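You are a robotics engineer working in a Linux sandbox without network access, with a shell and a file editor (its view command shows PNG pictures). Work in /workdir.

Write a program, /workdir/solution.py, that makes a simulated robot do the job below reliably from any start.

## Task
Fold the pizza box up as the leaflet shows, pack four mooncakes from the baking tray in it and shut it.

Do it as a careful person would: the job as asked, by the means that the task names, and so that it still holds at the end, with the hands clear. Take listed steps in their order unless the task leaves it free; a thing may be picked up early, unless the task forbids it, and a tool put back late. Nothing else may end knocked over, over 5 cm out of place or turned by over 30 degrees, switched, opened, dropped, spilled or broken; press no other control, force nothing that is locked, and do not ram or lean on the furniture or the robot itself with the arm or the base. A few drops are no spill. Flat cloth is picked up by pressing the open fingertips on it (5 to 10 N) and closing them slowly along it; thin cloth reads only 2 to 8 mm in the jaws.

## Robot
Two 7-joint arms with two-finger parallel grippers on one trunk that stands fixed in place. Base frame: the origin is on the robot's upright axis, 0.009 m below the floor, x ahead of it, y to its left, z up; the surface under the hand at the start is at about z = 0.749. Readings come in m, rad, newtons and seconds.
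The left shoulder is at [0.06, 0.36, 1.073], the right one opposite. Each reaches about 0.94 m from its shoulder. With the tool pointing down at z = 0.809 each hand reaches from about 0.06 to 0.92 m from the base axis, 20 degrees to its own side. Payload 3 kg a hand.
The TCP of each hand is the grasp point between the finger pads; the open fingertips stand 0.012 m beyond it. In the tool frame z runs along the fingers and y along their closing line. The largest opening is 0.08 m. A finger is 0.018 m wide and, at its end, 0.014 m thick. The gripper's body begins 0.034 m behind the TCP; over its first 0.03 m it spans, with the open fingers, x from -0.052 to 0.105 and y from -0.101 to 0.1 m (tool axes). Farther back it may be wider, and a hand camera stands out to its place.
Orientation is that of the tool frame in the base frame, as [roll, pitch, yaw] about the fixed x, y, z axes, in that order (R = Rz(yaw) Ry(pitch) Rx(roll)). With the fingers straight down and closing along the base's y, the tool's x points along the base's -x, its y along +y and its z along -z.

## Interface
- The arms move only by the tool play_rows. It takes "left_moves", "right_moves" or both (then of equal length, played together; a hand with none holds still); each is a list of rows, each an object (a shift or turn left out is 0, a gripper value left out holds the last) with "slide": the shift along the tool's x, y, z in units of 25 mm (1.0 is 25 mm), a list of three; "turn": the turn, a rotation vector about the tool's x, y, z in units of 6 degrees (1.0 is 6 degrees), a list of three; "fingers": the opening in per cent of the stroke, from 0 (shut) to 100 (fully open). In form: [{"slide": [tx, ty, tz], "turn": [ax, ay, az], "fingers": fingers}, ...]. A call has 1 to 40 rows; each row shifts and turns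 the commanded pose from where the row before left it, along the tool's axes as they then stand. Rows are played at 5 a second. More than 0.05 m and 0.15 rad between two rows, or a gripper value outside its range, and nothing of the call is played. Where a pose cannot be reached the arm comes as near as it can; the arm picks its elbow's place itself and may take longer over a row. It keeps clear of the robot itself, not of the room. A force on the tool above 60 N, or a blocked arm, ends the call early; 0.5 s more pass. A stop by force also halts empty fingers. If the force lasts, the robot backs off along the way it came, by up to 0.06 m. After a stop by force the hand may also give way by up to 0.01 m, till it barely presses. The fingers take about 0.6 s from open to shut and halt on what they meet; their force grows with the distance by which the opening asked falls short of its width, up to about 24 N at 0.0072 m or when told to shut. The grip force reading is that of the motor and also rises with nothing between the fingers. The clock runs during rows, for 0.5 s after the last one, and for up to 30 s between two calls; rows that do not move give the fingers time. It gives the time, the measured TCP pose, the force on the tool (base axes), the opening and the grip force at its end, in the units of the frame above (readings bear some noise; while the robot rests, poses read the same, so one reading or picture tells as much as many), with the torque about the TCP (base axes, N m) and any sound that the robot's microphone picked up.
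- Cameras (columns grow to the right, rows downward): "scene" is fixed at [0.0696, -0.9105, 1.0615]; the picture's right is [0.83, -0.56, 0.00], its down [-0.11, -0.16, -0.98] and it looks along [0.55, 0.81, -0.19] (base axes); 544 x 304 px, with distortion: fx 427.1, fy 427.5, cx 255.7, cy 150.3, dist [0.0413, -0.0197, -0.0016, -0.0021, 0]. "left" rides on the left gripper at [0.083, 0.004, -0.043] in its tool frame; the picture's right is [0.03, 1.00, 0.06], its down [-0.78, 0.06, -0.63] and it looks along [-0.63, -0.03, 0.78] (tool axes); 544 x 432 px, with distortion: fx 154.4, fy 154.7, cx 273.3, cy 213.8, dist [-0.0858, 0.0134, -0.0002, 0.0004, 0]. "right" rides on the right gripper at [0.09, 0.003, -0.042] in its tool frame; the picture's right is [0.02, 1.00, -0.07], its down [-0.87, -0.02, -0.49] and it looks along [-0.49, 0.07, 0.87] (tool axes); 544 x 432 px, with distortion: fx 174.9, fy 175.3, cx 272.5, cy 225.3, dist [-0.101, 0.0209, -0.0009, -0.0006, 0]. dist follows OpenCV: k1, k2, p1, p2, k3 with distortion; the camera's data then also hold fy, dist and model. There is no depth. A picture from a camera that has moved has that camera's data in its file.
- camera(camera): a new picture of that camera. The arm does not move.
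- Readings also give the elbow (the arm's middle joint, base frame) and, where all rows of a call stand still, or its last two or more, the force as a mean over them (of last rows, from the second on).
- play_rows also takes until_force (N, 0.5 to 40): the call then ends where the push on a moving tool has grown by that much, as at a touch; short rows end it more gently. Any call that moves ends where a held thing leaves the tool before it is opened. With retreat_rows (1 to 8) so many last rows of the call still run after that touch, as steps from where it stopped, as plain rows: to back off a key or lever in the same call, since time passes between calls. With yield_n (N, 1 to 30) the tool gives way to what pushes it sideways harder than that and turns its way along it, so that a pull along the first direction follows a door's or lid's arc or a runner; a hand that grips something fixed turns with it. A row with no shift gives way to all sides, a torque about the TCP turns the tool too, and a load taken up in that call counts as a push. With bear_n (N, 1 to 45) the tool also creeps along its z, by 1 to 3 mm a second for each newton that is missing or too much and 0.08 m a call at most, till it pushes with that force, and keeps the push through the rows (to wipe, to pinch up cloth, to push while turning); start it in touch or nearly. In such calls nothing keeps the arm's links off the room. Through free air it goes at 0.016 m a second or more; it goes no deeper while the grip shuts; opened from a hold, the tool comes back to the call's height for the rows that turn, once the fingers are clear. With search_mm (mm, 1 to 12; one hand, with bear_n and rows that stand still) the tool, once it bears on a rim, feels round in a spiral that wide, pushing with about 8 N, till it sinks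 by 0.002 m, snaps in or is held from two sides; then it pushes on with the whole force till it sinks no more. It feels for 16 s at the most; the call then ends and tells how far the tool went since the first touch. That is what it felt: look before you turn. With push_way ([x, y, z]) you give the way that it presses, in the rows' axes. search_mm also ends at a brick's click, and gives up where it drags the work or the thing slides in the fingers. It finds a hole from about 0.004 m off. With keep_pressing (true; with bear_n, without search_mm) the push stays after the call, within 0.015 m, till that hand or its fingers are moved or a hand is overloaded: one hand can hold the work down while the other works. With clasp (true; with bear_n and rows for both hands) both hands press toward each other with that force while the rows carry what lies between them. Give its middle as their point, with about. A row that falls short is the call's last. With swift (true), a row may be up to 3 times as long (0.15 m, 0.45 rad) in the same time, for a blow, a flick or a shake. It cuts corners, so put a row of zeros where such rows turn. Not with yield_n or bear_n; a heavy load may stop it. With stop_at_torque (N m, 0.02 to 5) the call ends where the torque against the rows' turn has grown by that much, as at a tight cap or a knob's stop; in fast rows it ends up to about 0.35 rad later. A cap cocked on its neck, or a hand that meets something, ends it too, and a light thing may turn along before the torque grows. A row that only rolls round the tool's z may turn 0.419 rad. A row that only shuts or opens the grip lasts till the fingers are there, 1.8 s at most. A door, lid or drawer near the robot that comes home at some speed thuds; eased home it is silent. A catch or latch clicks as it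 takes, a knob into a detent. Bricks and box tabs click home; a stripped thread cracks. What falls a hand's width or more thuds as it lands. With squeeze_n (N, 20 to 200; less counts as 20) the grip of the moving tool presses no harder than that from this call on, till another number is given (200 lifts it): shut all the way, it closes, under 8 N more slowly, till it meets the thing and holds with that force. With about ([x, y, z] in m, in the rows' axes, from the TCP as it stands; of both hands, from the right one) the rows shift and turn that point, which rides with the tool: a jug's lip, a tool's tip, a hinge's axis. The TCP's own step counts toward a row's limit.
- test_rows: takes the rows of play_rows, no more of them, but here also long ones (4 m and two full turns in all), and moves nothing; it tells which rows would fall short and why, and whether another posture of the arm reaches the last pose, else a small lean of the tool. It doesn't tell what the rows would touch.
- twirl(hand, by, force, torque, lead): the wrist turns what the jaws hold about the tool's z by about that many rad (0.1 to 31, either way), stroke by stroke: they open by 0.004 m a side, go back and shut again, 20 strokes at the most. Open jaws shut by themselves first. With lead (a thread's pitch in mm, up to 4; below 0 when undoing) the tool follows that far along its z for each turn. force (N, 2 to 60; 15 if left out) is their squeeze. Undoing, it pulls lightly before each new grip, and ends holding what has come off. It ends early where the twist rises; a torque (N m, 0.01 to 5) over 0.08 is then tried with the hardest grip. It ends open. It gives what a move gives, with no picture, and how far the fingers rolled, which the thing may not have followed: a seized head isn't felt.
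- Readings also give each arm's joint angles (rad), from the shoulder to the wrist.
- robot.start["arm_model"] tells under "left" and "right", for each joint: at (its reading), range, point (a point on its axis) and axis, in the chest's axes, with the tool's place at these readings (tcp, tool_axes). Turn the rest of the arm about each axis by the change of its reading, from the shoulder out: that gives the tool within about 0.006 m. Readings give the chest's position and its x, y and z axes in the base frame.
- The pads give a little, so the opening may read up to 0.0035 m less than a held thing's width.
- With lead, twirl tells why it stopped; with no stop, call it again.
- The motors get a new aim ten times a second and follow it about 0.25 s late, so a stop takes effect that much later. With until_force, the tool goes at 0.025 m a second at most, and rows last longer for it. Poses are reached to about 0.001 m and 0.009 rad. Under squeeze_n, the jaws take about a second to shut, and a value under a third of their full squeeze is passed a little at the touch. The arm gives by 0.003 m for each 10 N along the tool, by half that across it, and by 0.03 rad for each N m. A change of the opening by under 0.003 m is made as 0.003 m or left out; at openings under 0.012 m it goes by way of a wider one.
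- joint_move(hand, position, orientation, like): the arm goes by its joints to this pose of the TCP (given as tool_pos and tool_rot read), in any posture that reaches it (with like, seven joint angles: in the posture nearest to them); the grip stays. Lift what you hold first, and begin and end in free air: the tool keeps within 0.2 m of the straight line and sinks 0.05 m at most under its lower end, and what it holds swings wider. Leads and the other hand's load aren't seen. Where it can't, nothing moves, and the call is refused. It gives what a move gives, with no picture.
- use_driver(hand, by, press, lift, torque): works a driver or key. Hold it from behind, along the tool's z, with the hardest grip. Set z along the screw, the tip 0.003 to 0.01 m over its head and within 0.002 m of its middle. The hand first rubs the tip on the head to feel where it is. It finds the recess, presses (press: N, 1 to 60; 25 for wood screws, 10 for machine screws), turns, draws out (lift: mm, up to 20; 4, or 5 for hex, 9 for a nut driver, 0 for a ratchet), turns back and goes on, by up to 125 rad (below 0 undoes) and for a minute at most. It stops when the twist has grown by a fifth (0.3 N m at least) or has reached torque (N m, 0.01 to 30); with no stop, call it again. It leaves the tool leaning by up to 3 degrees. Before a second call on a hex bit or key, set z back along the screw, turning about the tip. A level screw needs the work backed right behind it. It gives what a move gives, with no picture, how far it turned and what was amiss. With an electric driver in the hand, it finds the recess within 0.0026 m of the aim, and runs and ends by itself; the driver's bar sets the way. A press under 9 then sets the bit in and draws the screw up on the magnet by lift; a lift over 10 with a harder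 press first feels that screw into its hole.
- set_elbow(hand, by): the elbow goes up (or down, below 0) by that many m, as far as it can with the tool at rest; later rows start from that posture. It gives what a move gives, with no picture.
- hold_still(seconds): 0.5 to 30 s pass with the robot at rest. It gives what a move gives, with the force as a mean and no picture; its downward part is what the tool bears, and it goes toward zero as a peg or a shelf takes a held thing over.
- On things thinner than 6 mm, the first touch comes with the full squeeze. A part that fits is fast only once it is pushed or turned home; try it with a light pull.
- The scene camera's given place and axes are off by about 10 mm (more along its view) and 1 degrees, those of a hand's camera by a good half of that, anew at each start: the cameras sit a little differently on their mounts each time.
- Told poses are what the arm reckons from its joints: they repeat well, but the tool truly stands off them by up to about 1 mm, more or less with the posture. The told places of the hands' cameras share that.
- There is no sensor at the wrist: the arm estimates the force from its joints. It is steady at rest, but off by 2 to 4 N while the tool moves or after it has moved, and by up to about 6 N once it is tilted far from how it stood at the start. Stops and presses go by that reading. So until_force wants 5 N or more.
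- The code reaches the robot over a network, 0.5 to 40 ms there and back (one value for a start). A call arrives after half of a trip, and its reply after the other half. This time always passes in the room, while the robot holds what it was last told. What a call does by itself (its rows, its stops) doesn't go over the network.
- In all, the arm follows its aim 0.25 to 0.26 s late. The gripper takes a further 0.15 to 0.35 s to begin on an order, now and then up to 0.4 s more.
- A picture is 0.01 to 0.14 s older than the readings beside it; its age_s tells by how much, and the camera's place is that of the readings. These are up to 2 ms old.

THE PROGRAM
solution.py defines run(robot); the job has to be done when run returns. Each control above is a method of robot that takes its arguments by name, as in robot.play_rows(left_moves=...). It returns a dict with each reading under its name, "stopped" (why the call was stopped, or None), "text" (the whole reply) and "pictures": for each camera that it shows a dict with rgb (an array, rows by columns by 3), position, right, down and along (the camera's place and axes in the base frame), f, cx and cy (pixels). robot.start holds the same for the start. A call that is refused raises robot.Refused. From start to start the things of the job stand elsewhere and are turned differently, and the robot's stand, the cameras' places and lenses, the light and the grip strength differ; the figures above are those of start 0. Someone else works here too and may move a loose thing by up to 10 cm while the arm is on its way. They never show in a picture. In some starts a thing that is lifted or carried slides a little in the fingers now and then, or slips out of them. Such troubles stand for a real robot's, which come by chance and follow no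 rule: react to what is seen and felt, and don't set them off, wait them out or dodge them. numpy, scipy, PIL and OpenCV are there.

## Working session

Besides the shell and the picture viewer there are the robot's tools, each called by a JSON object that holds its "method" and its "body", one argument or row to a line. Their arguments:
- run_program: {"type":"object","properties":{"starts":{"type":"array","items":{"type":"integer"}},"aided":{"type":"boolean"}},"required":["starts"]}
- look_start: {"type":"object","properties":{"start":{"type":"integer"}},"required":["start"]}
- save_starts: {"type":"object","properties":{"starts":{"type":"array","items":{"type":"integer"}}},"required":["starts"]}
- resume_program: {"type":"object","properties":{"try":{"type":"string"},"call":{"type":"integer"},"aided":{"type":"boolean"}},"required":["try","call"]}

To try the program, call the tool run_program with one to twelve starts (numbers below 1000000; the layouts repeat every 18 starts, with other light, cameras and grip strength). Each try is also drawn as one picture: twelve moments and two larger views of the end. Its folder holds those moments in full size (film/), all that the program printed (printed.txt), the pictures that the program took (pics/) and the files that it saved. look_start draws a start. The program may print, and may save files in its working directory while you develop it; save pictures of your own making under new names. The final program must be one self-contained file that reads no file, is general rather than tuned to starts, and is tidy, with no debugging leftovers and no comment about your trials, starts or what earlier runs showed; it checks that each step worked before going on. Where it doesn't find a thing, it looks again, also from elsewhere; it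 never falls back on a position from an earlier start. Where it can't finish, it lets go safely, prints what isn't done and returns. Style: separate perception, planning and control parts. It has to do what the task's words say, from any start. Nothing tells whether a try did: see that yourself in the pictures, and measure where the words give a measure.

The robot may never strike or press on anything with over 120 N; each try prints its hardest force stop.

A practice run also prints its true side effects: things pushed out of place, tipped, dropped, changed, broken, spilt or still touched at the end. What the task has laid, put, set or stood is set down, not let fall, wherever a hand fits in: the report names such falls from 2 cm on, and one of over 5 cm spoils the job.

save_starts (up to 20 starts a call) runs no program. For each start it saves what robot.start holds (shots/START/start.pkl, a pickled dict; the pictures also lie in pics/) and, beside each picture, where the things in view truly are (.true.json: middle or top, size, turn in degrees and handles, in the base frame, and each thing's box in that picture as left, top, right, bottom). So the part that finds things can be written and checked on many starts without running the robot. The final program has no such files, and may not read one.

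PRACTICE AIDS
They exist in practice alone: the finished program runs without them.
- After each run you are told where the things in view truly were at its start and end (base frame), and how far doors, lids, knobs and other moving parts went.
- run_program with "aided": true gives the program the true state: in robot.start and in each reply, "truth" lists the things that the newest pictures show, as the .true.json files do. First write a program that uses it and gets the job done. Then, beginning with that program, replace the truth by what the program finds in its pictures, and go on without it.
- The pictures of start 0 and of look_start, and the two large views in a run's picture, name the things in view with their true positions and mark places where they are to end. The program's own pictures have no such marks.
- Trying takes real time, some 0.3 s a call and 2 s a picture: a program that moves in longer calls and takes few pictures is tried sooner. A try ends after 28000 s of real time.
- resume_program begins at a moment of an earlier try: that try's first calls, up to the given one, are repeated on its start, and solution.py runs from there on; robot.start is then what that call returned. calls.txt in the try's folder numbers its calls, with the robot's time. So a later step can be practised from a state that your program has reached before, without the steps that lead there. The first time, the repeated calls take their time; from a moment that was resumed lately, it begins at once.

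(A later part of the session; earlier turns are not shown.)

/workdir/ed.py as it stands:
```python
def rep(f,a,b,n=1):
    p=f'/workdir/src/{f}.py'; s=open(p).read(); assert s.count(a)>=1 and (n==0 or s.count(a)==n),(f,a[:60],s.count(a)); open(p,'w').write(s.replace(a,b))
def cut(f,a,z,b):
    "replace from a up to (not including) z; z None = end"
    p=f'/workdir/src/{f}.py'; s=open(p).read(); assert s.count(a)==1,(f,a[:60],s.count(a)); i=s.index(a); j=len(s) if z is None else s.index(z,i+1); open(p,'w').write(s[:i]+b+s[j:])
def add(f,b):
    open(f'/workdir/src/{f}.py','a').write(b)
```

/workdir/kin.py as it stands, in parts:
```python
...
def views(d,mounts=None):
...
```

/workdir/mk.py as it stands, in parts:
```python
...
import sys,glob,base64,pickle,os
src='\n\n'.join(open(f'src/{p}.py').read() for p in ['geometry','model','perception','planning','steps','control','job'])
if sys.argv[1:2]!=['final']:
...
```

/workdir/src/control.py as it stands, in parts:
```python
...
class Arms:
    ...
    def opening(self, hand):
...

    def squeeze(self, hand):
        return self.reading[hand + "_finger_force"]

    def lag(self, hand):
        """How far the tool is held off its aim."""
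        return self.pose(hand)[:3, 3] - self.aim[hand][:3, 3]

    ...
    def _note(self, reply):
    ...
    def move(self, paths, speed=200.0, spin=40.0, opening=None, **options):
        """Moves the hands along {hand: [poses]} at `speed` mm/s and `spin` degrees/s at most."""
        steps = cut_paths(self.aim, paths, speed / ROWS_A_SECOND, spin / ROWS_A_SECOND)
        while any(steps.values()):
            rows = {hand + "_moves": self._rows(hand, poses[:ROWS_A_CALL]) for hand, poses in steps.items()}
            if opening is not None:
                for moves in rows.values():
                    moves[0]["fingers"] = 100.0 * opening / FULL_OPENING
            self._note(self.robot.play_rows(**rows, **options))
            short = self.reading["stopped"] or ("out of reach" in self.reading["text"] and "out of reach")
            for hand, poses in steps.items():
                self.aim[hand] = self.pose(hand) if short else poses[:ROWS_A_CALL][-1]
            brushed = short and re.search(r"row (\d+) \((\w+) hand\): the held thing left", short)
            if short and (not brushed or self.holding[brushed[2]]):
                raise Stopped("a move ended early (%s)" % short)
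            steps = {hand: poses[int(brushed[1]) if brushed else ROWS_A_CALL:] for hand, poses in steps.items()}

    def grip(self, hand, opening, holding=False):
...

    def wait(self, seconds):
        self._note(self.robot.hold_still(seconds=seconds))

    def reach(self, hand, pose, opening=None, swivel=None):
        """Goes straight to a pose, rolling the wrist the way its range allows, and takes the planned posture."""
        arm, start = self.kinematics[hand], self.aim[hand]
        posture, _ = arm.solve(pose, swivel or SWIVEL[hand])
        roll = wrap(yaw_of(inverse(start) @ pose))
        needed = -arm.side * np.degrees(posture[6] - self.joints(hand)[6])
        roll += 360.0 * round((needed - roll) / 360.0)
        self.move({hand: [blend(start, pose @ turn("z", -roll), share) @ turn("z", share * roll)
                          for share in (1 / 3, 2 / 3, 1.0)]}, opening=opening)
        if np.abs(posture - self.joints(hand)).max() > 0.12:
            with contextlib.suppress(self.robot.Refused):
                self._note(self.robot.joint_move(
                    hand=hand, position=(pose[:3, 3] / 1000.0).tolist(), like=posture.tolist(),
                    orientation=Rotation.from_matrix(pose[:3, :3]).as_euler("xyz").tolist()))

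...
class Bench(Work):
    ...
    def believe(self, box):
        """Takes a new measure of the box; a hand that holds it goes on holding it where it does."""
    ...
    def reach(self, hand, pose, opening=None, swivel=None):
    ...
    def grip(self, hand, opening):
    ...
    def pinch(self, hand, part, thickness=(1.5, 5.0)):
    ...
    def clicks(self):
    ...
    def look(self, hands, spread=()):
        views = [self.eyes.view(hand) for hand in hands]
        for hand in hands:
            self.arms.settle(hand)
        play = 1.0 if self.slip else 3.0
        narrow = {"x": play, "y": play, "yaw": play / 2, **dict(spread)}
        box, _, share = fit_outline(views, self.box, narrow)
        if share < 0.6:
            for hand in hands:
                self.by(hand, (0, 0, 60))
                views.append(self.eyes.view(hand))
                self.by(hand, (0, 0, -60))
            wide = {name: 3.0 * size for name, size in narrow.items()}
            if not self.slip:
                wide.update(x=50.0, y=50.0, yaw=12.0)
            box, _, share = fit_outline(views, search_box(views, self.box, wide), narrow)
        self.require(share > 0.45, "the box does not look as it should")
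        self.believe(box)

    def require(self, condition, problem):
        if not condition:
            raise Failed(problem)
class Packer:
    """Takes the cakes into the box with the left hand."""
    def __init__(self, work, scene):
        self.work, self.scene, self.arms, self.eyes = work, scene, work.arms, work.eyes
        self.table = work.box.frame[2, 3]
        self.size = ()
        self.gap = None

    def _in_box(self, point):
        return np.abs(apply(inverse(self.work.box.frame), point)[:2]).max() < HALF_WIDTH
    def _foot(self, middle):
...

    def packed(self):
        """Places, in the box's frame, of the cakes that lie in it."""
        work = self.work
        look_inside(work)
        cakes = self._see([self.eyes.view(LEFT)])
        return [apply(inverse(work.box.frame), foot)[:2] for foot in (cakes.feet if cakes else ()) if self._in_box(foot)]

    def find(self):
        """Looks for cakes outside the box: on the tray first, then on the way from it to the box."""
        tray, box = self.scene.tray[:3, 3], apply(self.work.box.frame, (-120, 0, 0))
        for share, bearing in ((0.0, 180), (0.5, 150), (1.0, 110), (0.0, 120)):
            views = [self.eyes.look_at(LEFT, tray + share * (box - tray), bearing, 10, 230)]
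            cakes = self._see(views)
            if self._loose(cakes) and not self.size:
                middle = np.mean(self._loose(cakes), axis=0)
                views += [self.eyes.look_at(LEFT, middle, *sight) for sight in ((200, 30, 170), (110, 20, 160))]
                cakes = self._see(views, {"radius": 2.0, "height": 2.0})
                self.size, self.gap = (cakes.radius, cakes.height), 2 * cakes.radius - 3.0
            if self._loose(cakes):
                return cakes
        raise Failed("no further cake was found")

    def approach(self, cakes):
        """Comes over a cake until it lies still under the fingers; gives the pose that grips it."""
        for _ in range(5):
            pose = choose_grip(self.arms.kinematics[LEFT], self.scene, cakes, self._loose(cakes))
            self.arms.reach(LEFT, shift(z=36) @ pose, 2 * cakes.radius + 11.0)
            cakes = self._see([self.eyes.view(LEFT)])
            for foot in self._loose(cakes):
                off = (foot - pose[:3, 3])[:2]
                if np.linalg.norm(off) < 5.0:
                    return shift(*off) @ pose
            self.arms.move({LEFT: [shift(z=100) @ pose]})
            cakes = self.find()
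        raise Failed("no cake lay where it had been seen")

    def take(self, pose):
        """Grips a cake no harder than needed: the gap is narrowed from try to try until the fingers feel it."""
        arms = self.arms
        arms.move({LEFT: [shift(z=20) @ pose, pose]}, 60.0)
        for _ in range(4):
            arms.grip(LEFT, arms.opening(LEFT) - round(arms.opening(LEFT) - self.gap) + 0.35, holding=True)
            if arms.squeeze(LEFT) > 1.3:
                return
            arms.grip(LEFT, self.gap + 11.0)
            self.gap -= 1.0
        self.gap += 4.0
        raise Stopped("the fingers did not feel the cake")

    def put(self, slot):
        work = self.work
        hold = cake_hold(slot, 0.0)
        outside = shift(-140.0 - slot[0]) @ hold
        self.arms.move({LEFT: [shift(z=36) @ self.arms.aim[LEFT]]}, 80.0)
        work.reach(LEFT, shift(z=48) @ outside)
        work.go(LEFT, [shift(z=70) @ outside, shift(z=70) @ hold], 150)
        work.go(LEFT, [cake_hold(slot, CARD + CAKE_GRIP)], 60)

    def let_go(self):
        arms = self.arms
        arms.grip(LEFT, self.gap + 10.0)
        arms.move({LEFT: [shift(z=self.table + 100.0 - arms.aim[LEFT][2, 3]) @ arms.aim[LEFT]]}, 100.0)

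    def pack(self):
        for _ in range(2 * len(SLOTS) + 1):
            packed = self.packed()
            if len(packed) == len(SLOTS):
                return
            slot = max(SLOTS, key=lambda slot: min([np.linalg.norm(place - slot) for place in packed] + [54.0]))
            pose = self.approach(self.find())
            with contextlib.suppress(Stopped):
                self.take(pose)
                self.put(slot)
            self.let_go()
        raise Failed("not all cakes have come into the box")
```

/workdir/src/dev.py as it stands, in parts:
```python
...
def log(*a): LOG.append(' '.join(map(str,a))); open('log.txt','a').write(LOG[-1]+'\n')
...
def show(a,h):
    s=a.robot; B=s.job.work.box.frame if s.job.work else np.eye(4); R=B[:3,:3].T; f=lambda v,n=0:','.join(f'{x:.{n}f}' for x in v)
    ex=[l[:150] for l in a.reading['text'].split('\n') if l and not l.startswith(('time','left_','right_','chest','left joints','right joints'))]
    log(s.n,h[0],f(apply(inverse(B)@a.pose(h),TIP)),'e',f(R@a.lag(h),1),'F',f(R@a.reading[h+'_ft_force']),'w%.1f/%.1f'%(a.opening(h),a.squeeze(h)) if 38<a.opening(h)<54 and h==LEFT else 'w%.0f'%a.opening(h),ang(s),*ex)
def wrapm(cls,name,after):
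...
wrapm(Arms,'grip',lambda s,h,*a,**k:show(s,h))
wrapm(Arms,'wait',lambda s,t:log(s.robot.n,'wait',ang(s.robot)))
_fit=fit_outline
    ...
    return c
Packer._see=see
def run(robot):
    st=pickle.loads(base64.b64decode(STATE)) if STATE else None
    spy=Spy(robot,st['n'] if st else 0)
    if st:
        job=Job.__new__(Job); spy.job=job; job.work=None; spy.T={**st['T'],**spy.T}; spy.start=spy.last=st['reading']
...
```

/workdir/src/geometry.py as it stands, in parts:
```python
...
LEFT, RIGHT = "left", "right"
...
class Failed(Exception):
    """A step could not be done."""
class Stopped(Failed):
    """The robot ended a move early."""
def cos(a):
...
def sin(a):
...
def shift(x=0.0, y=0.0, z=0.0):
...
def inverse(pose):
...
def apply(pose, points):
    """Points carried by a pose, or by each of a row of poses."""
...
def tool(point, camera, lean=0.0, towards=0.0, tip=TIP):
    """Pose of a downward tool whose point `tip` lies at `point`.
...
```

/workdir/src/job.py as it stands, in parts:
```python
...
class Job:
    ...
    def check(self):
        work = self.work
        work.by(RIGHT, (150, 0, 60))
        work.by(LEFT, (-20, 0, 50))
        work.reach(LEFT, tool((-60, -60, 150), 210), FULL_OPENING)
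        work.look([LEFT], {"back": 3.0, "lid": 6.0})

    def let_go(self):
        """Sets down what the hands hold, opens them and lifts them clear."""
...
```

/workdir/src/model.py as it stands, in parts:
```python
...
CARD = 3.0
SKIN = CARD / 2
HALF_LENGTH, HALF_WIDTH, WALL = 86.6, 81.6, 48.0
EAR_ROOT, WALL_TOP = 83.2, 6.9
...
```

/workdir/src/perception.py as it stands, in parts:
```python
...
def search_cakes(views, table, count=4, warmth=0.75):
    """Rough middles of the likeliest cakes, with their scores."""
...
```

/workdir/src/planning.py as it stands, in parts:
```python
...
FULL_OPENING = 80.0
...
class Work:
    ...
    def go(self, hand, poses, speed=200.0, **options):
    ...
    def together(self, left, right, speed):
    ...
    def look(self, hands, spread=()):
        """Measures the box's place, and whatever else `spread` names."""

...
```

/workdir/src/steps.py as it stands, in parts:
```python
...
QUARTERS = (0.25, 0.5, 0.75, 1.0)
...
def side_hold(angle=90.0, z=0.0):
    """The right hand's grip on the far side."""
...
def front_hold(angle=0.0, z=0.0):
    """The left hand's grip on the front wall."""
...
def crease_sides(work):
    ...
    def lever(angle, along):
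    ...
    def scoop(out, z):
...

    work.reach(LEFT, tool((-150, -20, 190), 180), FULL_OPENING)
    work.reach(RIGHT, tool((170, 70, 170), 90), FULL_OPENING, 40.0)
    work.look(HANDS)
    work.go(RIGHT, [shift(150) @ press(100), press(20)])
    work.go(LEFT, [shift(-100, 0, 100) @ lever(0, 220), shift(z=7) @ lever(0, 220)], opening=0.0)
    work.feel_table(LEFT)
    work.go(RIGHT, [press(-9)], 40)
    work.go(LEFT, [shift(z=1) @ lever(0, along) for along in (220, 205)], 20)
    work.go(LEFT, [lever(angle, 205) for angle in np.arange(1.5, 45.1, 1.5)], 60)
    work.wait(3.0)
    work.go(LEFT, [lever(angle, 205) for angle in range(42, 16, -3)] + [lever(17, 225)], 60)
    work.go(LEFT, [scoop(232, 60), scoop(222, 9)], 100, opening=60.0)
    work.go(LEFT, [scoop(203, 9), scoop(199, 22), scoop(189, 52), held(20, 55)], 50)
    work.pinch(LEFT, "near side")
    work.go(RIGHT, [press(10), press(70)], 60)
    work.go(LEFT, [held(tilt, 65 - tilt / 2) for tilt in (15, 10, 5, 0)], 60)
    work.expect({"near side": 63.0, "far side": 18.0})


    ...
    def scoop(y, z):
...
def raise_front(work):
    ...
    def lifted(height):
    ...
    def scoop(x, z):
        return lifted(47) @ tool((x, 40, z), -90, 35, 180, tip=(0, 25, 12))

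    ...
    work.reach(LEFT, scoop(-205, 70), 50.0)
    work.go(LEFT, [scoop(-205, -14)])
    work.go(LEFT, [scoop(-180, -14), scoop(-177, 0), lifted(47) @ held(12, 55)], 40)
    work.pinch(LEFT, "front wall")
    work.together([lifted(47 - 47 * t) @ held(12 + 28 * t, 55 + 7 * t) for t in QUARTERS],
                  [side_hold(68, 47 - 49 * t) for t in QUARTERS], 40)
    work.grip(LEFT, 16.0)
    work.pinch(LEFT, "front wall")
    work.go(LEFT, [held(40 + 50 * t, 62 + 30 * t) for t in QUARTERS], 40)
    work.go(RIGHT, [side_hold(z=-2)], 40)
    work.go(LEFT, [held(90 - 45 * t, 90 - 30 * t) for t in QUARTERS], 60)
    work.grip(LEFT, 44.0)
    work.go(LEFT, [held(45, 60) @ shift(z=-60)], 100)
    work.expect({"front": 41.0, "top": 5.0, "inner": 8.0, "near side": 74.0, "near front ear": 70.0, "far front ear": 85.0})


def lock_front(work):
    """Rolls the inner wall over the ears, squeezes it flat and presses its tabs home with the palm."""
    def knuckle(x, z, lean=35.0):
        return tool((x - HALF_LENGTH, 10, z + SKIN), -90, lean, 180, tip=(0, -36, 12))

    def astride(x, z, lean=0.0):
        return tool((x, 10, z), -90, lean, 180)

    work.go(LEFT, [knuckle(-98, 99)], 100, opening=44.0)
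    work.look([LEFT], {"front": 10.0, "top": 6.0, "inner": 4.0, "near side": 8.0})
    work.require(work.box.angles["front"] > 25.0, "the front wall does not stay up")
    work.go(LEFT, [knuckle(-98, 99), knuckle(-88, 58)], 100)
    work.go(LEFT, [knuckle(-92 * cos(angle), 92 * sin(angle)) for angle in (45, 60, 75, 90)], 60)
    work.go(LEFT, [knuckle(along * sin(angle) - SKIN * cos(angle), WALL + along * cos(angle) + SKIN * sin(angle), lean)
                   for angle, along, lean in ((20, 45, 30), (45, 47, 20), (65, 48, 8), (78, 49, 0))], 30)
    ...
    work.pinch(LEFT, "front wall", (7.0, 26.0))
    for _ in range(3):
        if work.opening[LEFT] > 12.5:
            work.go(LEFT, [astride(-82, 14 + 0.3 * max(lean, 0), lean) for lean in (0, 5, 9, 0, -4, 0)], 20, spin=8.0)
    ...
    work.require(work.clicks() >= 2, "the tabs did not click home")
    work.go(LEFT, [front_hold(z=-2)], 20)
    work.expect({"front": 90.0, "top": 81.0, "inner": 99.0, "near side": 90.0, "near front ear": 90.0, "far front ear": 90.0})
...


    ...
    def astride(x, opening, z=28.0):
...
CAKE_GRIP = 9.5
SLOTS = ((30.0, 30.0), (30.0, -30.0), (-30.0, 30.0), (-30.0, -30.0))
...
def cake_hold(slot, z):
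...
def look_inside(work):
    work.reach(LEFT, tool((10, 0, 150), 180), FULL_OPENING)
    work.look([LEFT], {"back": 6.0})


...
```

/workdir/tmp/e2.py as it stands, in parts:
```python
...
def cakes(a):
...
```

```bash
cd /workdir && cp -r src old/src_084 && cat > tmp/e.py <<'E'
import sys; sys.path.insert(0,'/workdir')
from ed import *
rep('steps','''[shift(z=1) @ lever(0, along) for along in (220, 205)], 20)''','''[lever(0, along) for along in (220, 205)], 20)''')
rep('steps','''    work.go(LEFT, [held(tilt, 65 - tilt / 2) for tilt in (15, 10, 5, 0)], 60)
''','''    work.go(LEFT, [held(tilt, 65 - tilt / 2) for tilt in (15, 10, 4)], 60)
    work.go(LEFT, [held(1, 65)], 12)
''')
cut('steps','''        return lifted(47) @ tool((x, 40, z), -90, 35, 180, tip=(0, 25, 12))''','''    work.go(LEFT, [held(40 + 50 * t''','''        return lifted(47) @ tool((x, 40, z), -90, 35, 180, tip=(0, 20, 12))

    def held(front, inner):
        angles, lengths = np.array([front, (front + inner) / 2, inner]), (WALL, WALL_TOP, 41.0)
        point = (-HALF_LENGTH - cos(angles) @ lengths, 40, SKIN + sin(angles) @ lengths)
        return tool(point, -90, 90 - inner, 180, tip=(0, 0, 0))

    work.go(LEFT, [tool((-190, 60, 130), 180, 15, 180)])
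    work.go(RIGHT, [side_hold(80, 10), side_hold(68, 47)], 60)
    work.reach(LEFT, scoop(-205, 70), 40.0)
    work.go(LEFT, [scoop(-205, -14)])
    work.go(LEFT, [scoop(-180, -14), scoop(-178, 0), scoop(-175, 12), lifted(47) @ held(7, 55)], 40)
    work.pinch(LEFT, "front wall")
    work.together([lifted(47 - 47 * t) @ held(7 + 33 * t, 55 + 7 * t) for t in QUARTERS],
                  [side_hold(68, 47 - 49 * t) for t in QUARTERS], 40)
''')
cut('steps','''    for _ in range(3):
        if work.opening[LEFT] > 12.5:''','''    work.go(LEFT, [front_hold(z=-2)], 20)''','''    for _ in range(5):
        if work.opening[LEFT] < 12.5:
            work.grip(LEFT, 16.0)
            work.grip(LEFT, 11.0)
            work.go(LEFT, [astride(-82, -8)], 15)
            work.wait(4.0)
            work.go(LEFT, [front_hold()], 20)
            if work.clicks() >= 2:
                break
            work.pinch(LEFT, "front wall", (7.0, 26.0))
        work.go(LEFT, [astride(-82, 14 + 0.3 * max(lean, 0), lean) for lean in (0, 5, 9, 0, -4, 0)], 20, spin=8.0)
        work.pinch(LEFT, "front wall", (7.0, 26.0))
    work.pinch(LEFT, "front wall", (7.0, 12.5))
    work.require(work.clicks() >= 2, "the tabs did not click home")
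''')
rep('steps','''    work.reach(LEFT, tool((10, 0, 150), 180), FULL_OPENING)
    work.look([LEFT], {"back": 6.0})''','''    work.reach(LEFT, tool((10, 0, 150), 180), FULL_OPENING)
    return work.look([LEFT], {"back": 6.0})''')
rep('planning','''and whatever else `spread` names."""''','''and whatever else `spread` names; gives the views."""''')
rep('control','''        self.believe(box)

    def require''','''        self.believe(box)
        return views

    def require''')
rep('control','''    def lag(self, hand):''','''    def has_lost(self, hand):
        return self.holding[hand] and (self.opening(hand) < 1.5 or self.squeeze(hand) < 0.8)

    def lag(self, hand):''')
rep('control','''not brushed or self.holding[brushed[2]])''','''not brushed or self.has_lost(brushed[2]))''')
rep('control','''    def wait(self, seconds):
        self._note(''','''    def grip_softly(self, hand, gap):
        """Closes on something soft.

        The fingers move by whole millimetres and press on if they end wider than asked.  So their place between
        two readings is gauged first, from the way they round a half step, and a little more is asked than is meant.
        """
        width = self.opening(hand)
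        for step, doubt in ((-4.5, 0.12), (4.5, 0.06)):
            self.grip(hand, width + step)
            width += step + np.copysign(0.5 - doubt, self.opening(hand) - width - step)
        self.grip(hand, width - round(width - gap) + 0.33, holding=True)

    def wait(self, seconds):
        self._note(''')
cut('control','''    def packed(self):''','''    def find(self):''','''    def packed(self):
        """Places, in the box's frame, of the cakes that lie in it.  A faint one counts only where one was put."""
        places = []
        for middle, score in search_cakes(look_inside(self.work), self.table):
            place = apply(inverse(self.work.box.frame), self._foot(middle))[:2]
            expected = any(np.linalg.norm(place - slot) < 12.0 for slot in self.filled)
            if np.abs(place).max() < HALF_WIDTH - 12.0 and score > (0.3 if expected else 0.58):
                places.append(place)
        return places

''')
rep('control','''        self.gap = None
''','''        self.gap = None
        self.filled = []
''')
rep('control','2 * cakes.radius - 3.0','2 * cakes.radius - 1.0')
rep('control','''            self.arms.reach(LEFT, shift(z=36) @ pose, 2 * cakes.radius + 11.0)
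''','''            self.arms.reach(LEFT, shift(z=75) @ pose, 2 * cakes.radius + 11.0)
            self.arms.move({LEFT: [shift(z=36) @ pose]})
''')
cut('control','''        for _ in range(4):
            arms.grip(LEFT, arms.opening''','''    def let_go(self):''','''        for _ in range(5):
            arms.grip_softly(LEFT, self.gap)
            if arms.squeeze(LEFT) > 1.7:
                self.gap += arms.squeeze(LEFT) > 4.0
                return
            arms.grip(LEFT, self.gap + 12.0)
            self.gap -= 1.0
        self.gap += 5.0
        raise Stopped("the fingers did not feel the cake")

    def put(self, slot):
        work, arms = self.work, self.arms
        hold = cake_hold(slot, 0.0)
        outside = shift(-140.0 - slot[0]) @ hold
        arms.move({LEFT: [shift(z=36) @ arms.aim[LEFT]]}, 80.0)
        work.reach(LEFT, shift(z=48) @ outside)
        work.go(LEFT, [shift(z=70) @ outside, shift(z=70) @ hold], 150)
        if not arms.has_lost(LEFT):
            work.go(LEFT, [cake_hold(slot, CARD + CAKE_GRIP)], 60)
            self.filled.append(slot)

''')
rep('job','''        work.look([LEFT], {"back": 3.0, "lid": 6.0})
''','''        work.look([LEFT], {"back": 3.0, "lid": 6.0})
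        work.require(work.box.angles["back"] + work.box.angles["lid"] > 173.0, "the lid does not stay shut")
''')
E
python3 tmp/e.py && ./mk.py 6 068_start31 5
```

```text
resume 068_start31 113
```

```bash
cd /workdir && cat > tmp/e.py <<'E'
import sys; sys.path.insert(0,'/workdir')
from ed import *
cut('control','''    def has_lost(self, hand):''','''    def lag(self, hand):''','')
rep('control','''not brushed or self.has_lost(brushed[2]))''','''not brushed or self.holding[brushed[2]] and self.opening(brushed[2]) < 1.5)''')
rep('control','''    def squeeze(self, hand):
        return self.reading[hand + "_finger_force"]

''','')
rep('control','''    def reach(self, hand, pose, opening=None, swivel=None):
        """Goes straight''','''    def feel_grip(self, hand):
        """The force between the fingers, as the mean of a few readings."""
        forces = []
        for _ in range(4):
            self.wait(0.5)
            forces.append(self.reading[hand + "_finger_force"])
        return np.mean(forces)

    def reach(self, hand, pose, opening=None, swivel=None):
        """Goes straight''')
cut('control','''    def take(self, pose):''',None,'''    def take(self, pose):
        """Grips a cake no harder than needed: the gap is narrowed from try to try until the fingers feel it."""
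        arms = self.arms
        arms.move({LEFT: [shift(z=20) @ pose, pose]}, 60.0)
        for gap in self.gap - np.arange(5):
            arms.grip_softly(LEFT, gap)
            force = arms.feel_grip(LEFT)
            if force > 1.5:
                self.gap = gap + (force > 4.0)
                return True
            arms.grip(LEFT, self.gap + 12.0)
        return False

    def put(self, slot):
        """Carries the cake low over the table into a slot, as long as the fingers feel it."""
        work, arms = self.work, self.arms
        hold = cake_hold(slot, 0.0)
        outside = shift(-140.0 - slot[0]) @ hold
        arms.move({LEFT: [shift(z=36) @ arms.aim[LEFT]]}, 80.0)
        work.reach(LEFT, shift(z=48) @ outside)
        work.go(LEFT, [shift(z=70) @ outside, shift(z=70) @ hold], 150)
        if arms.feel_grip(LEFT) > 0.5:
            work.go(LEFT, [cake_hold(slot, CARD + CAKE_GRIP)], 60)
            self.filled.append(slot)

    def let_go(self):
        arms = self.arms
        arms.grip(LEFT, self.gap + 9.0)
        arms.move({LEFT: [shift(z=self.table + 100.0 - arms.aim[LEFT][2, 3]) @ arms.aim[LEFT]]}, 100.0)

    def pack(self):
        for _ in range(2 * len(SLOTS) + 1):
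            packed = self.packed()
            if len(packed) == len(SLOTS):
                return
            if self.take(self.approach(self.find())):
                self.put(max(SLOTS, key=lambda slot: min([np.linalg.norm(place - slot) for place in packed] + [54.0])))
            self.let_go()
        raise Failed("not all cakes have come into the box")
''')
rep('dev',"a.squeeze(h))","a.reading[h+'_finger_force'])")
rep('dev',"wrapm(Arms,'wait',lambda s,t:log(","wrapm(Arms,'wait',lambda s,t:t>0.6 and log(")
rep('dev',"Packer._see=see","""Packer._see=see
_packed=Packer.packed
def packed(p):
    r=_packed(p); log('PACKED',*r); return r
Packer.packed=packed""")
E
python3 tmp/e.py && ./mk.py 6 068_start31 5
```

```text
resume 068_start31 113
```

{"method": "resume_program", "body": {
  "try": "068_start31",
  "call": 113,
  "aided": true
}}

```text
start 31: the program ran to its end; ended at 283 s after 34 calls; force stops 0; side effects: cake box front is still touched; cake box inner is still touched; picture: runs/086_start31/film.png
truly, at the start (base frame, m): pizza box middle [0.489, -0.173, 0.746], turned 174.0 degrees; mooncake middle [0.572, 0.177, 0.759], turned -54.0 degrees; pizza box inside top [0.488, -0.175, 0.747], turned 174.0 degrees; mooncake middle [0.525, 0.084, 0.759], turned -26.0 degrees; mooncake middle [0.614, 0.039, 0.759], turned -72.0 degrees; mooncake middle [0.623, 0.116, 0.759], turned -98.0 degrees; baking tray middle [0.586, 0.112, 0.751], turned -20.0 degrees; pizza box back wall middle [0.476, -0.283, 0.746], turned to -0.0 degrees (shut 90.0, open 0.0); pizza box right back ear middle [0.372, -0.271, 0.746], turned to 0.0 degrees (shut 90.0, open 0.0); pizza box right side middle [0.384, -0.161, 0.746], turned to 0.0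 degrees (shut 90.0, open 0.0); pizza box left back ear middle [0.581, -0.294, 0.746], turned to 0.0 degrees (shut 90.0, open 0.0); pizza box left side middle [0.594, -0.185, 0.746], turned to 0.0 degrees (shut 90.0, open 0.0); pizza box lid middle [0.465, -0.388, 0.746], turned to 0.0 degrees (shut 90.0, open 0.0); pizza box front wall middle [0.501, -0.063, 0.746], turned to -0.0 degrees (shut 90.0, open 0.0); pizza box right lid wing middle [0.369, -0.38, 0.746], turned to 0.0 degrees (shut 90.0, open 0.0); pizza box left lid wing middle [0.559, -0.402, 0.746], turned to 0.0 degrees (shut 90.0, open 0.0)
truly, at the end (base frame, m): pizza box middle [0.447, -0.315, 0.746], turned 162.0 degrees; mooncake middle [0.572, 0.177, 0.759], turned -54.0 degrees; pizza box inside top [0.446, -0.317, 0.747], turned 162.0 degrees; mooncake middle [0.525, 0.084, 0.759], turned -26.0 degrees; mooncake middle [0.614, 0.039, 0.759], turned -72.0 degrees; mooncake middle [0.623, 0.116, 0.759], turned -98.0 degrees; pizza box front wall middle [0.474, -0.233, 0.77], turned to 89.5 degrees (shut 90.0, open 0.0); pizza box inner wall middle [0.472, -0.239, 0.771], turned to 92.2 degrees (shut 90.0, open 0.0); pizza box wall top middle [0.473, -0.236, 0.794], turned to 88.4 degrees (shut 90.0, open 0.0); pizza box left front ear middle [0.523, -0.252, 0.77], turned to 89.6 degrees (shut 90.0, open 0.0); pizza box right front ear middle [0.423, -0.219, 0.77], turned to 89.6 degrees (shut 90.0, open 0.0); pizza box left back ear middle [0.489, -0.445, 0.77], turned to 1.1 degrees (shut 90.0, open 0.0); pizza box left side middle [0.524, -0.341, 0.77], turned to 89.1 degrees (shut 90.0, open 0.0); pizza box back wall middle [0.412, -0.42, 0.746], turned to -0.0 degrees (shut 90.0, open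 0.0); pizza box right side middle [0.369, -0.289, 0.77], turned to 89.1 degrees (shut 90.0, open 0.0); pizza box left lid wing middle [0.468, -0.553, 0.746], turned to 1.4 degrees (shut 90.0, open 0.0)
truly, parts that move: pizza box back wall turns from 90 (shut) to 0 (open) degrees: -0 at the start, -0.6 to 13.8 on the way, -0 at the end; pizza box right back ear turns from 90 (shut) to 0 (open) degrees: 0 at the start, -6.8 to 0 on the way, -0.7 at the end; pizza box right side turns from 90 (shut) to 0 (open) degrees: 0 at the start, 0 to 139.1 on the way, 89.1 at the end; pizza box left back ear turns from 90 (shut) to 0 (open) degrees: 0 at the start, 0 to 1.1 on the way, 1.1 at the end; pizza box left side turns from 90 (shut) to 0 (open) degrees: 0 at the start, -0.1 to 97.4 on the way, 89.1 at the end; pizza box lid turns from 90 (shut) to 0 (open) degrees: 0 at the start, 0 to 0 on the way, -0 at the end; pizza box front wall turns from 90 (shut) to 0 (open) degrees: -0 at the start, -0 to 90.9 on the way, 89.5 at the end; pizza box right lid wing turns from 90 (shut) to 0 (open) degrees: 0 at the start, 0 to 0 on the way, 0 at the end
done 147 r 61,81,73 e -0.3,0.3,3.7 F 1,-2,-2 w30 #-1,0,1 y0 t0
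```

```bash
cd /workdir && ./lg 086 5 7 230 | sed 's/[LR]BE-\?[0-9]* \?//g; s/\(BW\|LID\|LW\|RW\|FL\)-\?[0-9]* \?//g' | cut -c1-130
```

```text
== 5 raise the front wall 113 [ 446.5 -315.5 -108.3]
114 l -189,61,131 e 0.6,1.0,0.9 F 1,1,-0 w0 #-0,-1,1 LS89 RS77 LFE80 
115 r 51,86,62 e -0.4,-0.3,-0.3 F -1,-1,-2 w3 #-1,1,28 y-1 t14 LS54 LFE80 RFE78
116 l -189,22,115 e -0.5,1.3,0.5 F -1,3,1 w40.0/0.0 #-1,1,27 t14 LS54 LFE80 RFE78
118 l -190,42,34 e -1.4,0.3,0.3 F 0,1,0 w40.0/0.0 #-1,1,27 t14 LS54 LFE80 RFE78
119 l -158,32,70 e -0.8,-0.2,-0.2 F -1,2,0 w40.3/0.6 #-1,0,29 t14 LS54 LFE80 RFE78 FW13 WT7 IW6
120 l -157,32,70 e -0.4,-0.1,0.2 F -1,3,3 w3 #-1,1,27 t14 LS54 LFE80 RFE77 FW10 WT19 IW25
121 l -143,40,63 e -1.2,-0.1,-0.7 F -3,1,0 w3 #-0,-1,3 t1 LS68 LFE80 RFE77 FW37 WT11 IW14
121 r 50,87,16 e -0.6,0.5,2.6 F 1,-3,7 w3 #-0,-1,3 t1 LS68 LFE80 RFE77 FW37 WT11 IW14
122 l -87,40,85 e -1.4,0.0,-0.2 F -4,-0,-2 w3 #-0,-1,2 t1 LS68 RS76 LFE88 RFE89 FW87 WT3 IW3
123 r 50,81,18 e -0.7,0.8,3.5 F 2,0,9 w3 #1,-0,2 t1 LS90 RS76 LFE90 RFE89 FW88 WT3 IW2
124 l -139,40,66 e 0.0,-0.3,-0.2 F 1,3,0 w3 #-0,-1,1 LS89 LFE86 RFE78 FW46 WT6 IW9
125 l -140,40,66 e -0.5,-0.5,-0.2 F -0,2,1 w43.6/0.1 #-1,0,1 LS89 LFE86 RFE78 FW43 WT6 IW10
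126 l -169,40,118 e 0.1,-0.2,-0.2 F -0,2,1 w43.6/0.0 #-1,0,1 LS89 LFE86 RFE78 FW43 WT6 IW10
== 6 lock the inner wall 126 [ 446.5 -315.5 -108.3]
127 l -214,10,80 e -0.3,0.3,0.2 F 0,2,-0 w43.6/0.1 #-1,0,1 LS89 LFE86 RFE78 FW43 WT6 IW10
128 LOOK 0.82 #-1,0,1 FW=44(43)±1 WT=6(6)±4 IW=9(10)±3 RS=76(?)±1
129 l -205,10,39 e -0.5,0.1,0.4 F -0,1,0 w43.6/0.0 #-1,0,1 LS89 LFE86 RFE78 FW43 WT6 IW10
130 l -117,10,73 e -0.6,0.0,0.0 F -2,2,0 w43.3/0.0 #-0,-1,1 LS89 RS76 LFE89 RFE87 FW82 WT9 IW12
131 l -75,10,63 e -0.6,0.2,1.3 F -4,1,3 w43.1/0.0 #1,-0,1 LS89 RS80 LFE99 RFE96 FW91 WT36 IW44
132 l -74,10,25 e 1.4,-0.3,2.0 F -1,1,5 w43.8/0.1 #1,-0,1 LS89 RS88 LFE90 RFE93 FW90 WT76 IW61
133 l -74,10,24 e 1.0,-0.4,1.8 F -2,0,4 w29 #-0,-1,1 LS89 RS88 LFE90 RFE90 FW88 WT80 IW65
135 l -81,10,14 e 1.4,0.3,0.9 F 3,-0,3 w28 #-1,-1,1 LS90 RS90 LFE90 RFE90 FW89 WT94 IW66
136 l -81,11,14 e 0.3,0.6,1.2 F 1,1,3 w15 #-2,0,1 y-1 LS90 RS88 LFE90 RFE90 FW90 WT74 IW96
137 l -83,11,14 e -1.0,0.5,-0.2 F -1,-1,1 w10 #1,-0,1 LS90 RS89 LFE90 RFE90 FW90 WT80 IW100 heard: click, click
138 l -83,11,14 e -1.2,0.5,-0.2 F -2,-0,3 w10 #-0,-1,1 LS90 RS89 LFE90 RFE90 FW90 WT80 IW100
139 l -83,11,13 e -0.8,0.8,-0.9 F -1,0,-0 w16 #-0,-1,1 LS90 RS89 LFE90 RFE90 FW90 WT80 IW99
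140 l -83,11,13 e -0.8,0.8,-0.8 F -1,0,-0 w11 #-0,-1,1 LS90 RS89 LFE90 RFE90 FW90 WT80 IW99
141 l -81,12,5 e 0.8,1.7,13.3 F -6,-9,26 w13 #-1,0,1 LS90 RS89 LFE90 RFE90 FW90 WT85 IW94
142 wait #0,1,1 y-1 LS90 RS89 LFE90 RFE90 FW90 WT88 IW91
143 l -84,10,12 e -0.9,0.2,-1.3 F -0,1,1 w11 #-0,-1,1 LS90 RS89 LFE90 RFE90 FW89 WT88 IW91
144 l -84,10,12 e -0.8,0.2,-1.4 F 0,1,1 w10 #-0,-1,1 LS90 RS89 LFE90 RFE90 FW90 WT88 IW92
145 l -84,10,11 e -0.6,0.4,0.4 F -1,-1,5 w10 #-0,-1,1 LS90 RS89 LFE90 RFE90 FW90 WT88 IW92
146 r 50,81,18 e -0.6,0.1,3.5 F 2,-1,-1 w30 #-1,0,1 y-1 
147 r 61,81,73 e -0.3,0.3,3.7 F 1,-2,-2 w30 #-1,0,1 
```

```bash
cd /workdir && cat > lk <<'E'
#!/bin/bash
/workdir/lg $1 ${2:-6} ${3:-7} 230 | sed 's/[LR]BE-\?[0-9]* \?//g; s/\(BW\|LID\|LW\|RW\|FL\)-\?[0-9]* \?//g; s/\(LS\|RS\|LFE\|RFE\|FW\)\(88\|89\|90\|91\) //g' | cut -c1-${4:-130}
E
chmod +x lk; ./mk.py 6 068_start30 6
```

```text
resume 068_start30 125
```

{"method": "resume_program", "body": {
  "try": "068_start30",
  "call": 125,
  "aided": true
}}

```text
start 30: the program ran to its end; ended at 272 s after 19 calls; force stops 0; side effects: cake box front is still touched; cake box inner is still touched; picture: runs/087_start30/film.png
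truly, at the start (base frame, m): pizza box middle [0.549, -0.17, 0.736], turned -159.0 degrees; mooncake middle [0.648, 0.081, 0.749], turned -164.0 degrees; pizza box inside top [0.549, -0.171, 0.738], turned -159.0 degrees; mooncake middle [0.596, 0.189, 0.749], turned 63.0 degrees; mooncake middle [0.697, 0.206, 0.749], turned 19.0 degrees; mooncake middle [0.559, 0.13, 0.749], turned 106.0 degrees; pizza box back wall middle [0.589, -0.273, 0.736], turned to -0.0 degrees (shut 90.0, open 0.0); pizza box left back ear middle [0.687, -0.234, 0.736], turned to 0.0 degrees (shut 90.0, open 0.0); pizza box lid middle [0.627, -0.371, 0.736], turned to 0.0 degrees (shut 90.0, open 0.0); pizza box left lid wing middle [0.718, -0.339, 0.736], turned to 0.0 degrees (shut 90.0, open 0.0); pizza box left side middle [0.647, -0.131, 0.736], turned to 0.0 degrees (shut 90.0, open 0.0); pizza box right back ear middle [0.491, -0.311, 0.736], turned to 0.0 degrees (shut 90.0, open 0.0); pizza box right lid wing middle [0.54, -0.409, 0.736], turned to 0.0 degrees (shut 90.0, open 0.0); pizza box lid flap middle [0.664, -0.465, 0.736], turned to 0.0 degrees (shut 90.0, open 0.0); pizza box right side middle [0.45, -0.208, 0.736], turned to 0.0 degrees (shut 90.0, open 0.0); box leaflet middle [0.941, -0.18, 0.867], turned -90.0 degrees
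truly, at the end (base frame, m): pizza box middle [0.514, -0.284, 0.736], turned 167.0 degrees; mooncake middle [0.648, 0.081, 0.749], turned -164.0 degrees; pizza box inside top [0.514, -0.285, 0.738], turned 167.0 degrees; mooncake middle [0.596, 0.189, 0.749], turned 63.0 degrees; mooncake middle [0.697, 0.206, 0.749], turned 19.0 degrees; mooncake middle [0.559, 0.13, 0.749], turned 106.0 degrees; pizza box front wall middle [0.533, -0.199, 0.76], turned to 89.9 degrees (shut 90.0, open 0.0); pizza box inner wall middle [0.532, -0.205, 0.762], turned to 100.2 degrees (shut 90.0, open 0.0); pizza box wall top middle [0.532, -0.202, 0.785], turned to 80.3 degrees (shut 90.0, open 0.0); pizza box left front ear middle [0.584, -0.214, 0.761], turned to 89.6 degrees (shut 90.0, open 0.0); pizza box right front ear middle [0.481, -0.191, 0.761], turned to 89.6 degrees (shut 90.0, open 0.0); pizza box left back ear middle [0.569, -0.409, 0.76], turned to 1.1 degrees (shut 90.0, open 0.0); pizza box left side middle [0.594, -0.302, 0.76], turned to 89.2 degrees (shut 90.0, open 0.0); pizza box right side middle [0.434, -0.266, 0.76], turned to 88.8 degrees (shut 90.0, open 0.0); pizza box back wall middle [0.49, -0.392, 0.736], turned to -0.0 degrees (shut 90.0, open 0.0); pizza box left lid wing middle [0.559, -0.519, 0.737], turned to 1.4 degrees (shut 90.0, open 0.0)
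truly, parts that move: pizza box back wall turns from 90 (shut) to 0 (open) degrees: -0 at the start, -0.3 to 13.6 on the way, -0 at the end; pizza box left back ear turns from 90 (shut) to 0 (open) degrees: 0 at the start, 0 to 1.1 on the way, 1.1 at the end; pizza box lid turns from 90 (shut) to 0 (open) degrees: 0 at the start, 0 to 0 on the way, -0 at the end; pizza box left lid wing turns from 90 (shut) to 0 (open) degrees: 0 at the start, 0 to 1.4 on the way, 1.4 at the end; pizza box left side turns from 90 (shut) to 0 (open) degrees: 0 at the start, 0 to 98.3 on the way, 89.2 at the end; pizza box right back ear turns from 90 (shut) to 0 (open) degrees: 0 at the start, -6.8 to 0 on the way, -0.8 at the end; pizza box right lid wing turns from 90 (shut) to 0 (open) degrees: 0 at the start, 0 to 0 on the way, 0 at the end; pizza box lid flap turns from 90 (shut) to 0 (open) degrees: 0 at the start, 0 to 0 on the way, 0 at the end
done 144 r 62,82,72 e 1.2,0.7,3.3 F 2,-1,1 w30 #1,0,1 y-0 t0
```

```bash
cd /workdir && ./lk 087
```

```text
== 6 lock the inner wall 125 [ 514.1 -283.7 -102.5]
126 l -215,10,80 e -1.0,0.1,-0.3 F -2,0,2 w43.6/0.0 #0,-0,1 RS75 LFE86 RFE78 FW43 WT5 IW8
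127 LOOK 0.79 #1,0,1 FW=45(43)±1 WT=3(5)±4 IW=7(8)±3 RS=74(75)±1
128 l -204,9,39 e -0.1,-0.5,0.0 F -2,0,2 w43.6/0.0 #1,0,1 RS75 LFE86 RFE78 FW43 WT5 IW8
129 l -117,10,73 e -0.5,-0.0,-0.3 F -3,-0,0 w43.5/0.1 #1,0,1 RS74 RFE87 FW83 WT7 IW9
130 l -76,11,63 e -0.8,0.6,1.5 F -4,-0,4 w43.0/0.1 #1,-1,1 y1 RS82 RFE104 WT57 IW21
131 l -74,10,26 e 1.0,0.3,2.6 F -0,2,5 w43.7/0.2 #1,-1,1 y1 RS87 RFE93 WT67 IW69
132 l -74,10,24 e 0.6,-0.0,2.0 F -1,1,5 w29 #1,-1,1 RS87 WT69 IW77
134 l -81,10,15 e 1.5,0.2,1.7 F 1,0,4 w28 #1,-1,1 WT77 IW85
135 l -83,11,13 e -0.6,0.6,-0.0 F -1,-1,2 w9 #1,0,1 WT71 IW109
136 l -83,10,13 e -0.8,0.2,-0.5 F 0,-0,1 w16 #-0,-1,1 WT70 IW108
137 l -83,10,13 e -0.8,0.2,-0.5 F 0,-0,1 w11 #-0,0,1 WT70 IW108
138 l -81,11,6 e 0.7,1.0,13.6 F -6,-10,26 w13 #1,0,1 WT80 IW99 heard: click, click
139 wait #1,0,1 WT80 IW99
140 l -84,10,13 e -0.5,-0.1,-0.5 F 0,0,1 w11 #-0,0,1 WT80 IW99
141 l -83,10,13 e -0.5,-0.1,-0.6 F 0,0,1 w9 #-0,0,1 WT80 IW100
142 l -83,10,13 e -0.4,0.0,1.4 F -1,-1,4 w9 #-0,0,1 WT80 IW100
143 r 52,82,17 e 0.9,0.2,3.1 F 1,-0,2 w30 #-0,0,1 
144 r 62,82,72 e 1.2,0.7,3.3 F 2,-1,1 w30 #1,0,1 
```

```bash
cd /workdir && cat > tmp/e.py <<'E'
import sys; sys.path.insert(0,'/workdir')
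from ed import *
cut('steps','''    work.pinch(LEFT, "front wall", (7.0, 26.0))
    for _ in range(5):''','''    work.go(LEFT, [front_hold(z=-2)], 20)''','''    work.pinch(LEFT, "front wall", (7.0, 26.0))
    for _ in range(5):
        if work.opening[LEFT] < 12.5:
            press_home()
            if work.clicks() >= 2:
                break
        work.go(LEFT, [astride(-82, 14 + 0.3 * max(lean, 0), lean) for lean in (0, 5, 9, 0, -4, 0)], 20, spin=8.0)
        work.pinch(LEFT, "front wall", (7.0, 26.0))
    work.require(work.clicks() >= 2 and work.opening[LEFT] < 12.5, "the tabs did not click home")
''')
rep('steps','''    work.go(LEFT, [knuckle(-98, 99)], 100, opening=44.0)''','''    def press_home():
        work.grip(LEFT, 16.0)
        for opening, depth in ((11.0, -8.0), (15.0, -10.0)):
            work.grip(LEFT, opening)
            work.go(LEFT, [astride(-82, depth)], 15)
        work.grip(LEFT, 0.0)
        work.wait(3.0)
        work.grip(LEFT, 16.0)
        work.go(LEFT, [front_hold()], 20)
        work.pinch(LEFT, "front wall", (7.0, 26.0))

    work.go(LEFT, [knuckle(-98, 99)], 100, opening=44.0)''')
E
python3 tmp/e.py && ./mk.py 6 068_start30 6
```

```text
resume 068_start30 125
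```

{"method": "resume_program", "body": {
  "try": "068_start30",
  "call": 125,
  "aided": true
}}

```text
start 30: the program ran to its end; ended at 386 s after 73 calls; force stops 0; side effects: cake box front is still touched; cake box inner is still touched; cake box left side is still touched; picture: runs/088_start30/film.png
truly, at the start (base frame, m): pizza box middle [0.549, -0.17, 0.736], turned -159.0 degrees; mooncake middle [0.648, 0.081, 0.749], turned -164.0 degrees; pizza box inside top [0.549, -0.171, 0.738], turned -159.0 degrees; mooncake middle [0.596, 0.189, 0.749], turned 63.0 degrees; mooncake middle [0.697, 0.206, 0.749], turned 19.0 degrees; mooncake middle [0.559, 0.13, 0.749], turned 106.0 degrees; pizza box back wall middle [0.589, -0.273, 0.736], turned to -0.0 degrees (shut 90.0, open 0.0); pizza box left back ear middle [0.687, -0.234, 0.736], turned to 0.0 degrees (shut 90.0, open 0.0); pizza box lid middle [0.627, -0.371, 0.736], turned to 0.0 degrees (shut 90.0, open 0.0); pizza box left lid wing middle [0.718, -0.339, 0.736], turned to 0.0 degrees (shut 90.0, open 0.0); pizza box left side middle [0.647, -0.131, 0.736], turned to 0.0 degrees (shut 90.0, open 0.0); pizza box right back ear middle [0.491, -0.311, 0.736], turned to 0.0 degrees (shut 90.0, open 0.0); pizza box right lid wing middle [0.54, -0.409, 0.736], turned to 0.0 degrees (shut 90.0, open 0.0); pizza box lid flap middle [0.664, -0.465, 0.736], turned to 0.0 degrees (shut 90.0, open 0.0); pizza box right side middle [0.45, -0.208, 0.736], turned to 0.0 degrees (shut 90.0, open 0.0); box leaflet middle [0.941, -0.18, 0.867], turned -90.0 degrees
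truly, at the end (base frame, m): pizza box middle [0.514, -0.284, 0.739], turned 168.0 degrees; pizza box inside top [0.513, -0.286, 0.74], turned 168.0 degrees; mooncake middle [0.559, 0.13, 0.749], turned 106.0 degrees; pizza box front wall middle [0.533, -0.2, 0.765], turned to 90.2 degrees (shut 90.0, open 0.0); pizza box inner wall middle [0.531, -0.206, 0.767], turned to 114.7 degrees (shut 90.0, open 0.0); pizza box wall top middle [0.532, -0.204, 0.79], turned to 65.1 degrees (shut 90.0, open 0.0); pizza box left side middle [0.594, -0.302, 0.762], turned to 89.6 degrees (shut 90.0, open 0.0); pizza box left back ear middle [0.569, -0.41, 0.76], turned to 1.1 degrees (shut 90.0, open 0.0); pizza box right front ear middle [0.48, -0.192, 0.766], turned to 89.8 degrees (shut 90.0, open 0.0); pizza box back wall middle [0.49, -0.392, 0.737], turned to 1.0 degrees (shut 90.0, open 0.0); pizza box right side middle [0.434, -0.267, 0.764], turned to 88.2 degrees (shut 90.0, open 0.0); pizza box left lid wing middle [0.56, -0.519, 0.736], turned to 1.3 degrees (shut 90.0, open 0.0); pizza box right back ear middle [0.409, -0.374, 0.762], turned to -0.7 degrees (shut 90.0, open 0.0); pizza box lid middle [0.467, -0.495, 0.737], turned to 0.1 degrees (shut 90.0, open 0.0); pizza box right lid wing middle [0.373, -0.478, 0.738], turned to 0.3 degrees (shut 90.0, open 0.0); baking tray middle [0.632, 0.159, 0.741], turned 164.0 degrees
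truly, parts that move: pizza box back wall turns from 90 (shut) to 0 (open) degrees: -0 at the start, -0.1 to 1 on the way, 1 at the end; pizza box left back ear turns from 90 (shut) to 0 (open) degrees: 0 at the start, 0 to 1.1 on the way, 1.1 at the end; pizza box lid turns from 90 (shut) to 0 (open) degrees: 0 at the start, 0 to 0.3 on the way, 0.1 at the end; pizza box left lid wing turns from 90 (shut) to 0 (open) degrees: 0 at the start, 0 to 1.4 on the way, 1.3 at the end; pizza box left side turns from 90 (shut) to 0 (open) degrees: 0 at the start, 0 to 89.8 on the way, 89.6 at the end; pizza box right back ear turns from 90 (shut) to 0 (open) degrees: 0 at the start, -0.8 to 0 on the way, -0.7 at the end; pizza box right lid wing turns from 90 (shut) to 0 (open) degrees: 0 at the start, 0 to 0.3 on the way, 0.3 at the end; pizza box lid flap turns from 90 (shut) to 0 (open) degrees: 0 at the start, 0 to 0 on the way, 0 at the end
FAILED 6 lock the inner wall the tabs did not click home
193 l -84,10,11 e -0.8,0.2,-2.5 F 1,1,1 w9 #-1,0,3 y-0 t1 LS89 RS88 LFE90 RFE90 FW90 WT69 IW111
194 l -83,10,12 e -1.0,-0.4,-2.3 F -3,1,-2 w9 #0,-1,4 y1 t1 LS90 RS88 LFE90 RFE90 FW90 WT65 IW114
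195 l -83,10,12 e -0.8,0.5,-2.2 F -3,-0,-1 w9 #-0,0,4 y1 t1 LS90 RS88 LFE90 RFE90 FW90 WT65 IW115
```

```bash
cd /workdir && ./lk 088 | tail -14; ./mk.py
```

```text
183 l -83,10,13 e -1.1,0.1,-1.6 F -3,-2,-1 w9 #-0,0,3 t1 WT64 IW116
184 l -83,10,14 e -0.6,0.2,-0.8 F 1,-0,0 w16 #-2,-0,2 t1 WT61 IW109
185 l -83,10,13 e -0.6,0.0,-1.0 F -2,-0,-0 w11 #-0,0,2 t1 WT62 IW115
186 l -82,11,7 e 0.1,1.0,14.7 F -8,-12,30 w13 #-0,0,1 WT70 IW106
187 l -82,11,8 e -0.1,0.8,15.5 F 1,-0,2 w15 #-1,0,1 WT66 IW107
188 l -81,11,7 e 1.2,1.1,16.5 F -6,-11,32 w16 #-1,0,1 WT71 IW101
189 l -81,11,7 e 0.7,1.3,16.5 F -7,-11,35 w14 #-0,0,1 WT71 IW101
190 wait #-0,0,1 WT70 IW104
191 l -83,12,8 e -1.3,1.8,17.1 F 2,0,2 w17 #-1,0,1 WT66 IW107
192 l -84,10,11 e -1.0,0.2,-2.8 F 1,1,-1 w17 #-1,-1,3 t1 WT69 IW106
193 l -84,10,11 e -0.8,0.2,-2.5 F 1,1,1 w9 #-1,0,3 t1 WT69 IW111
194 l -83,10,12 e -1.0,-0.4,-2.3 F -3,1,-2 w9 #0,-1,4 y1 t1 WT65 IW114
195 l -83,10,12 e -0.8,0.5,-2.2 F -3,-0,-1 w9 #-0,0,4 y1 t1 WT65 IW115
FAILED the tabs did not click home
```

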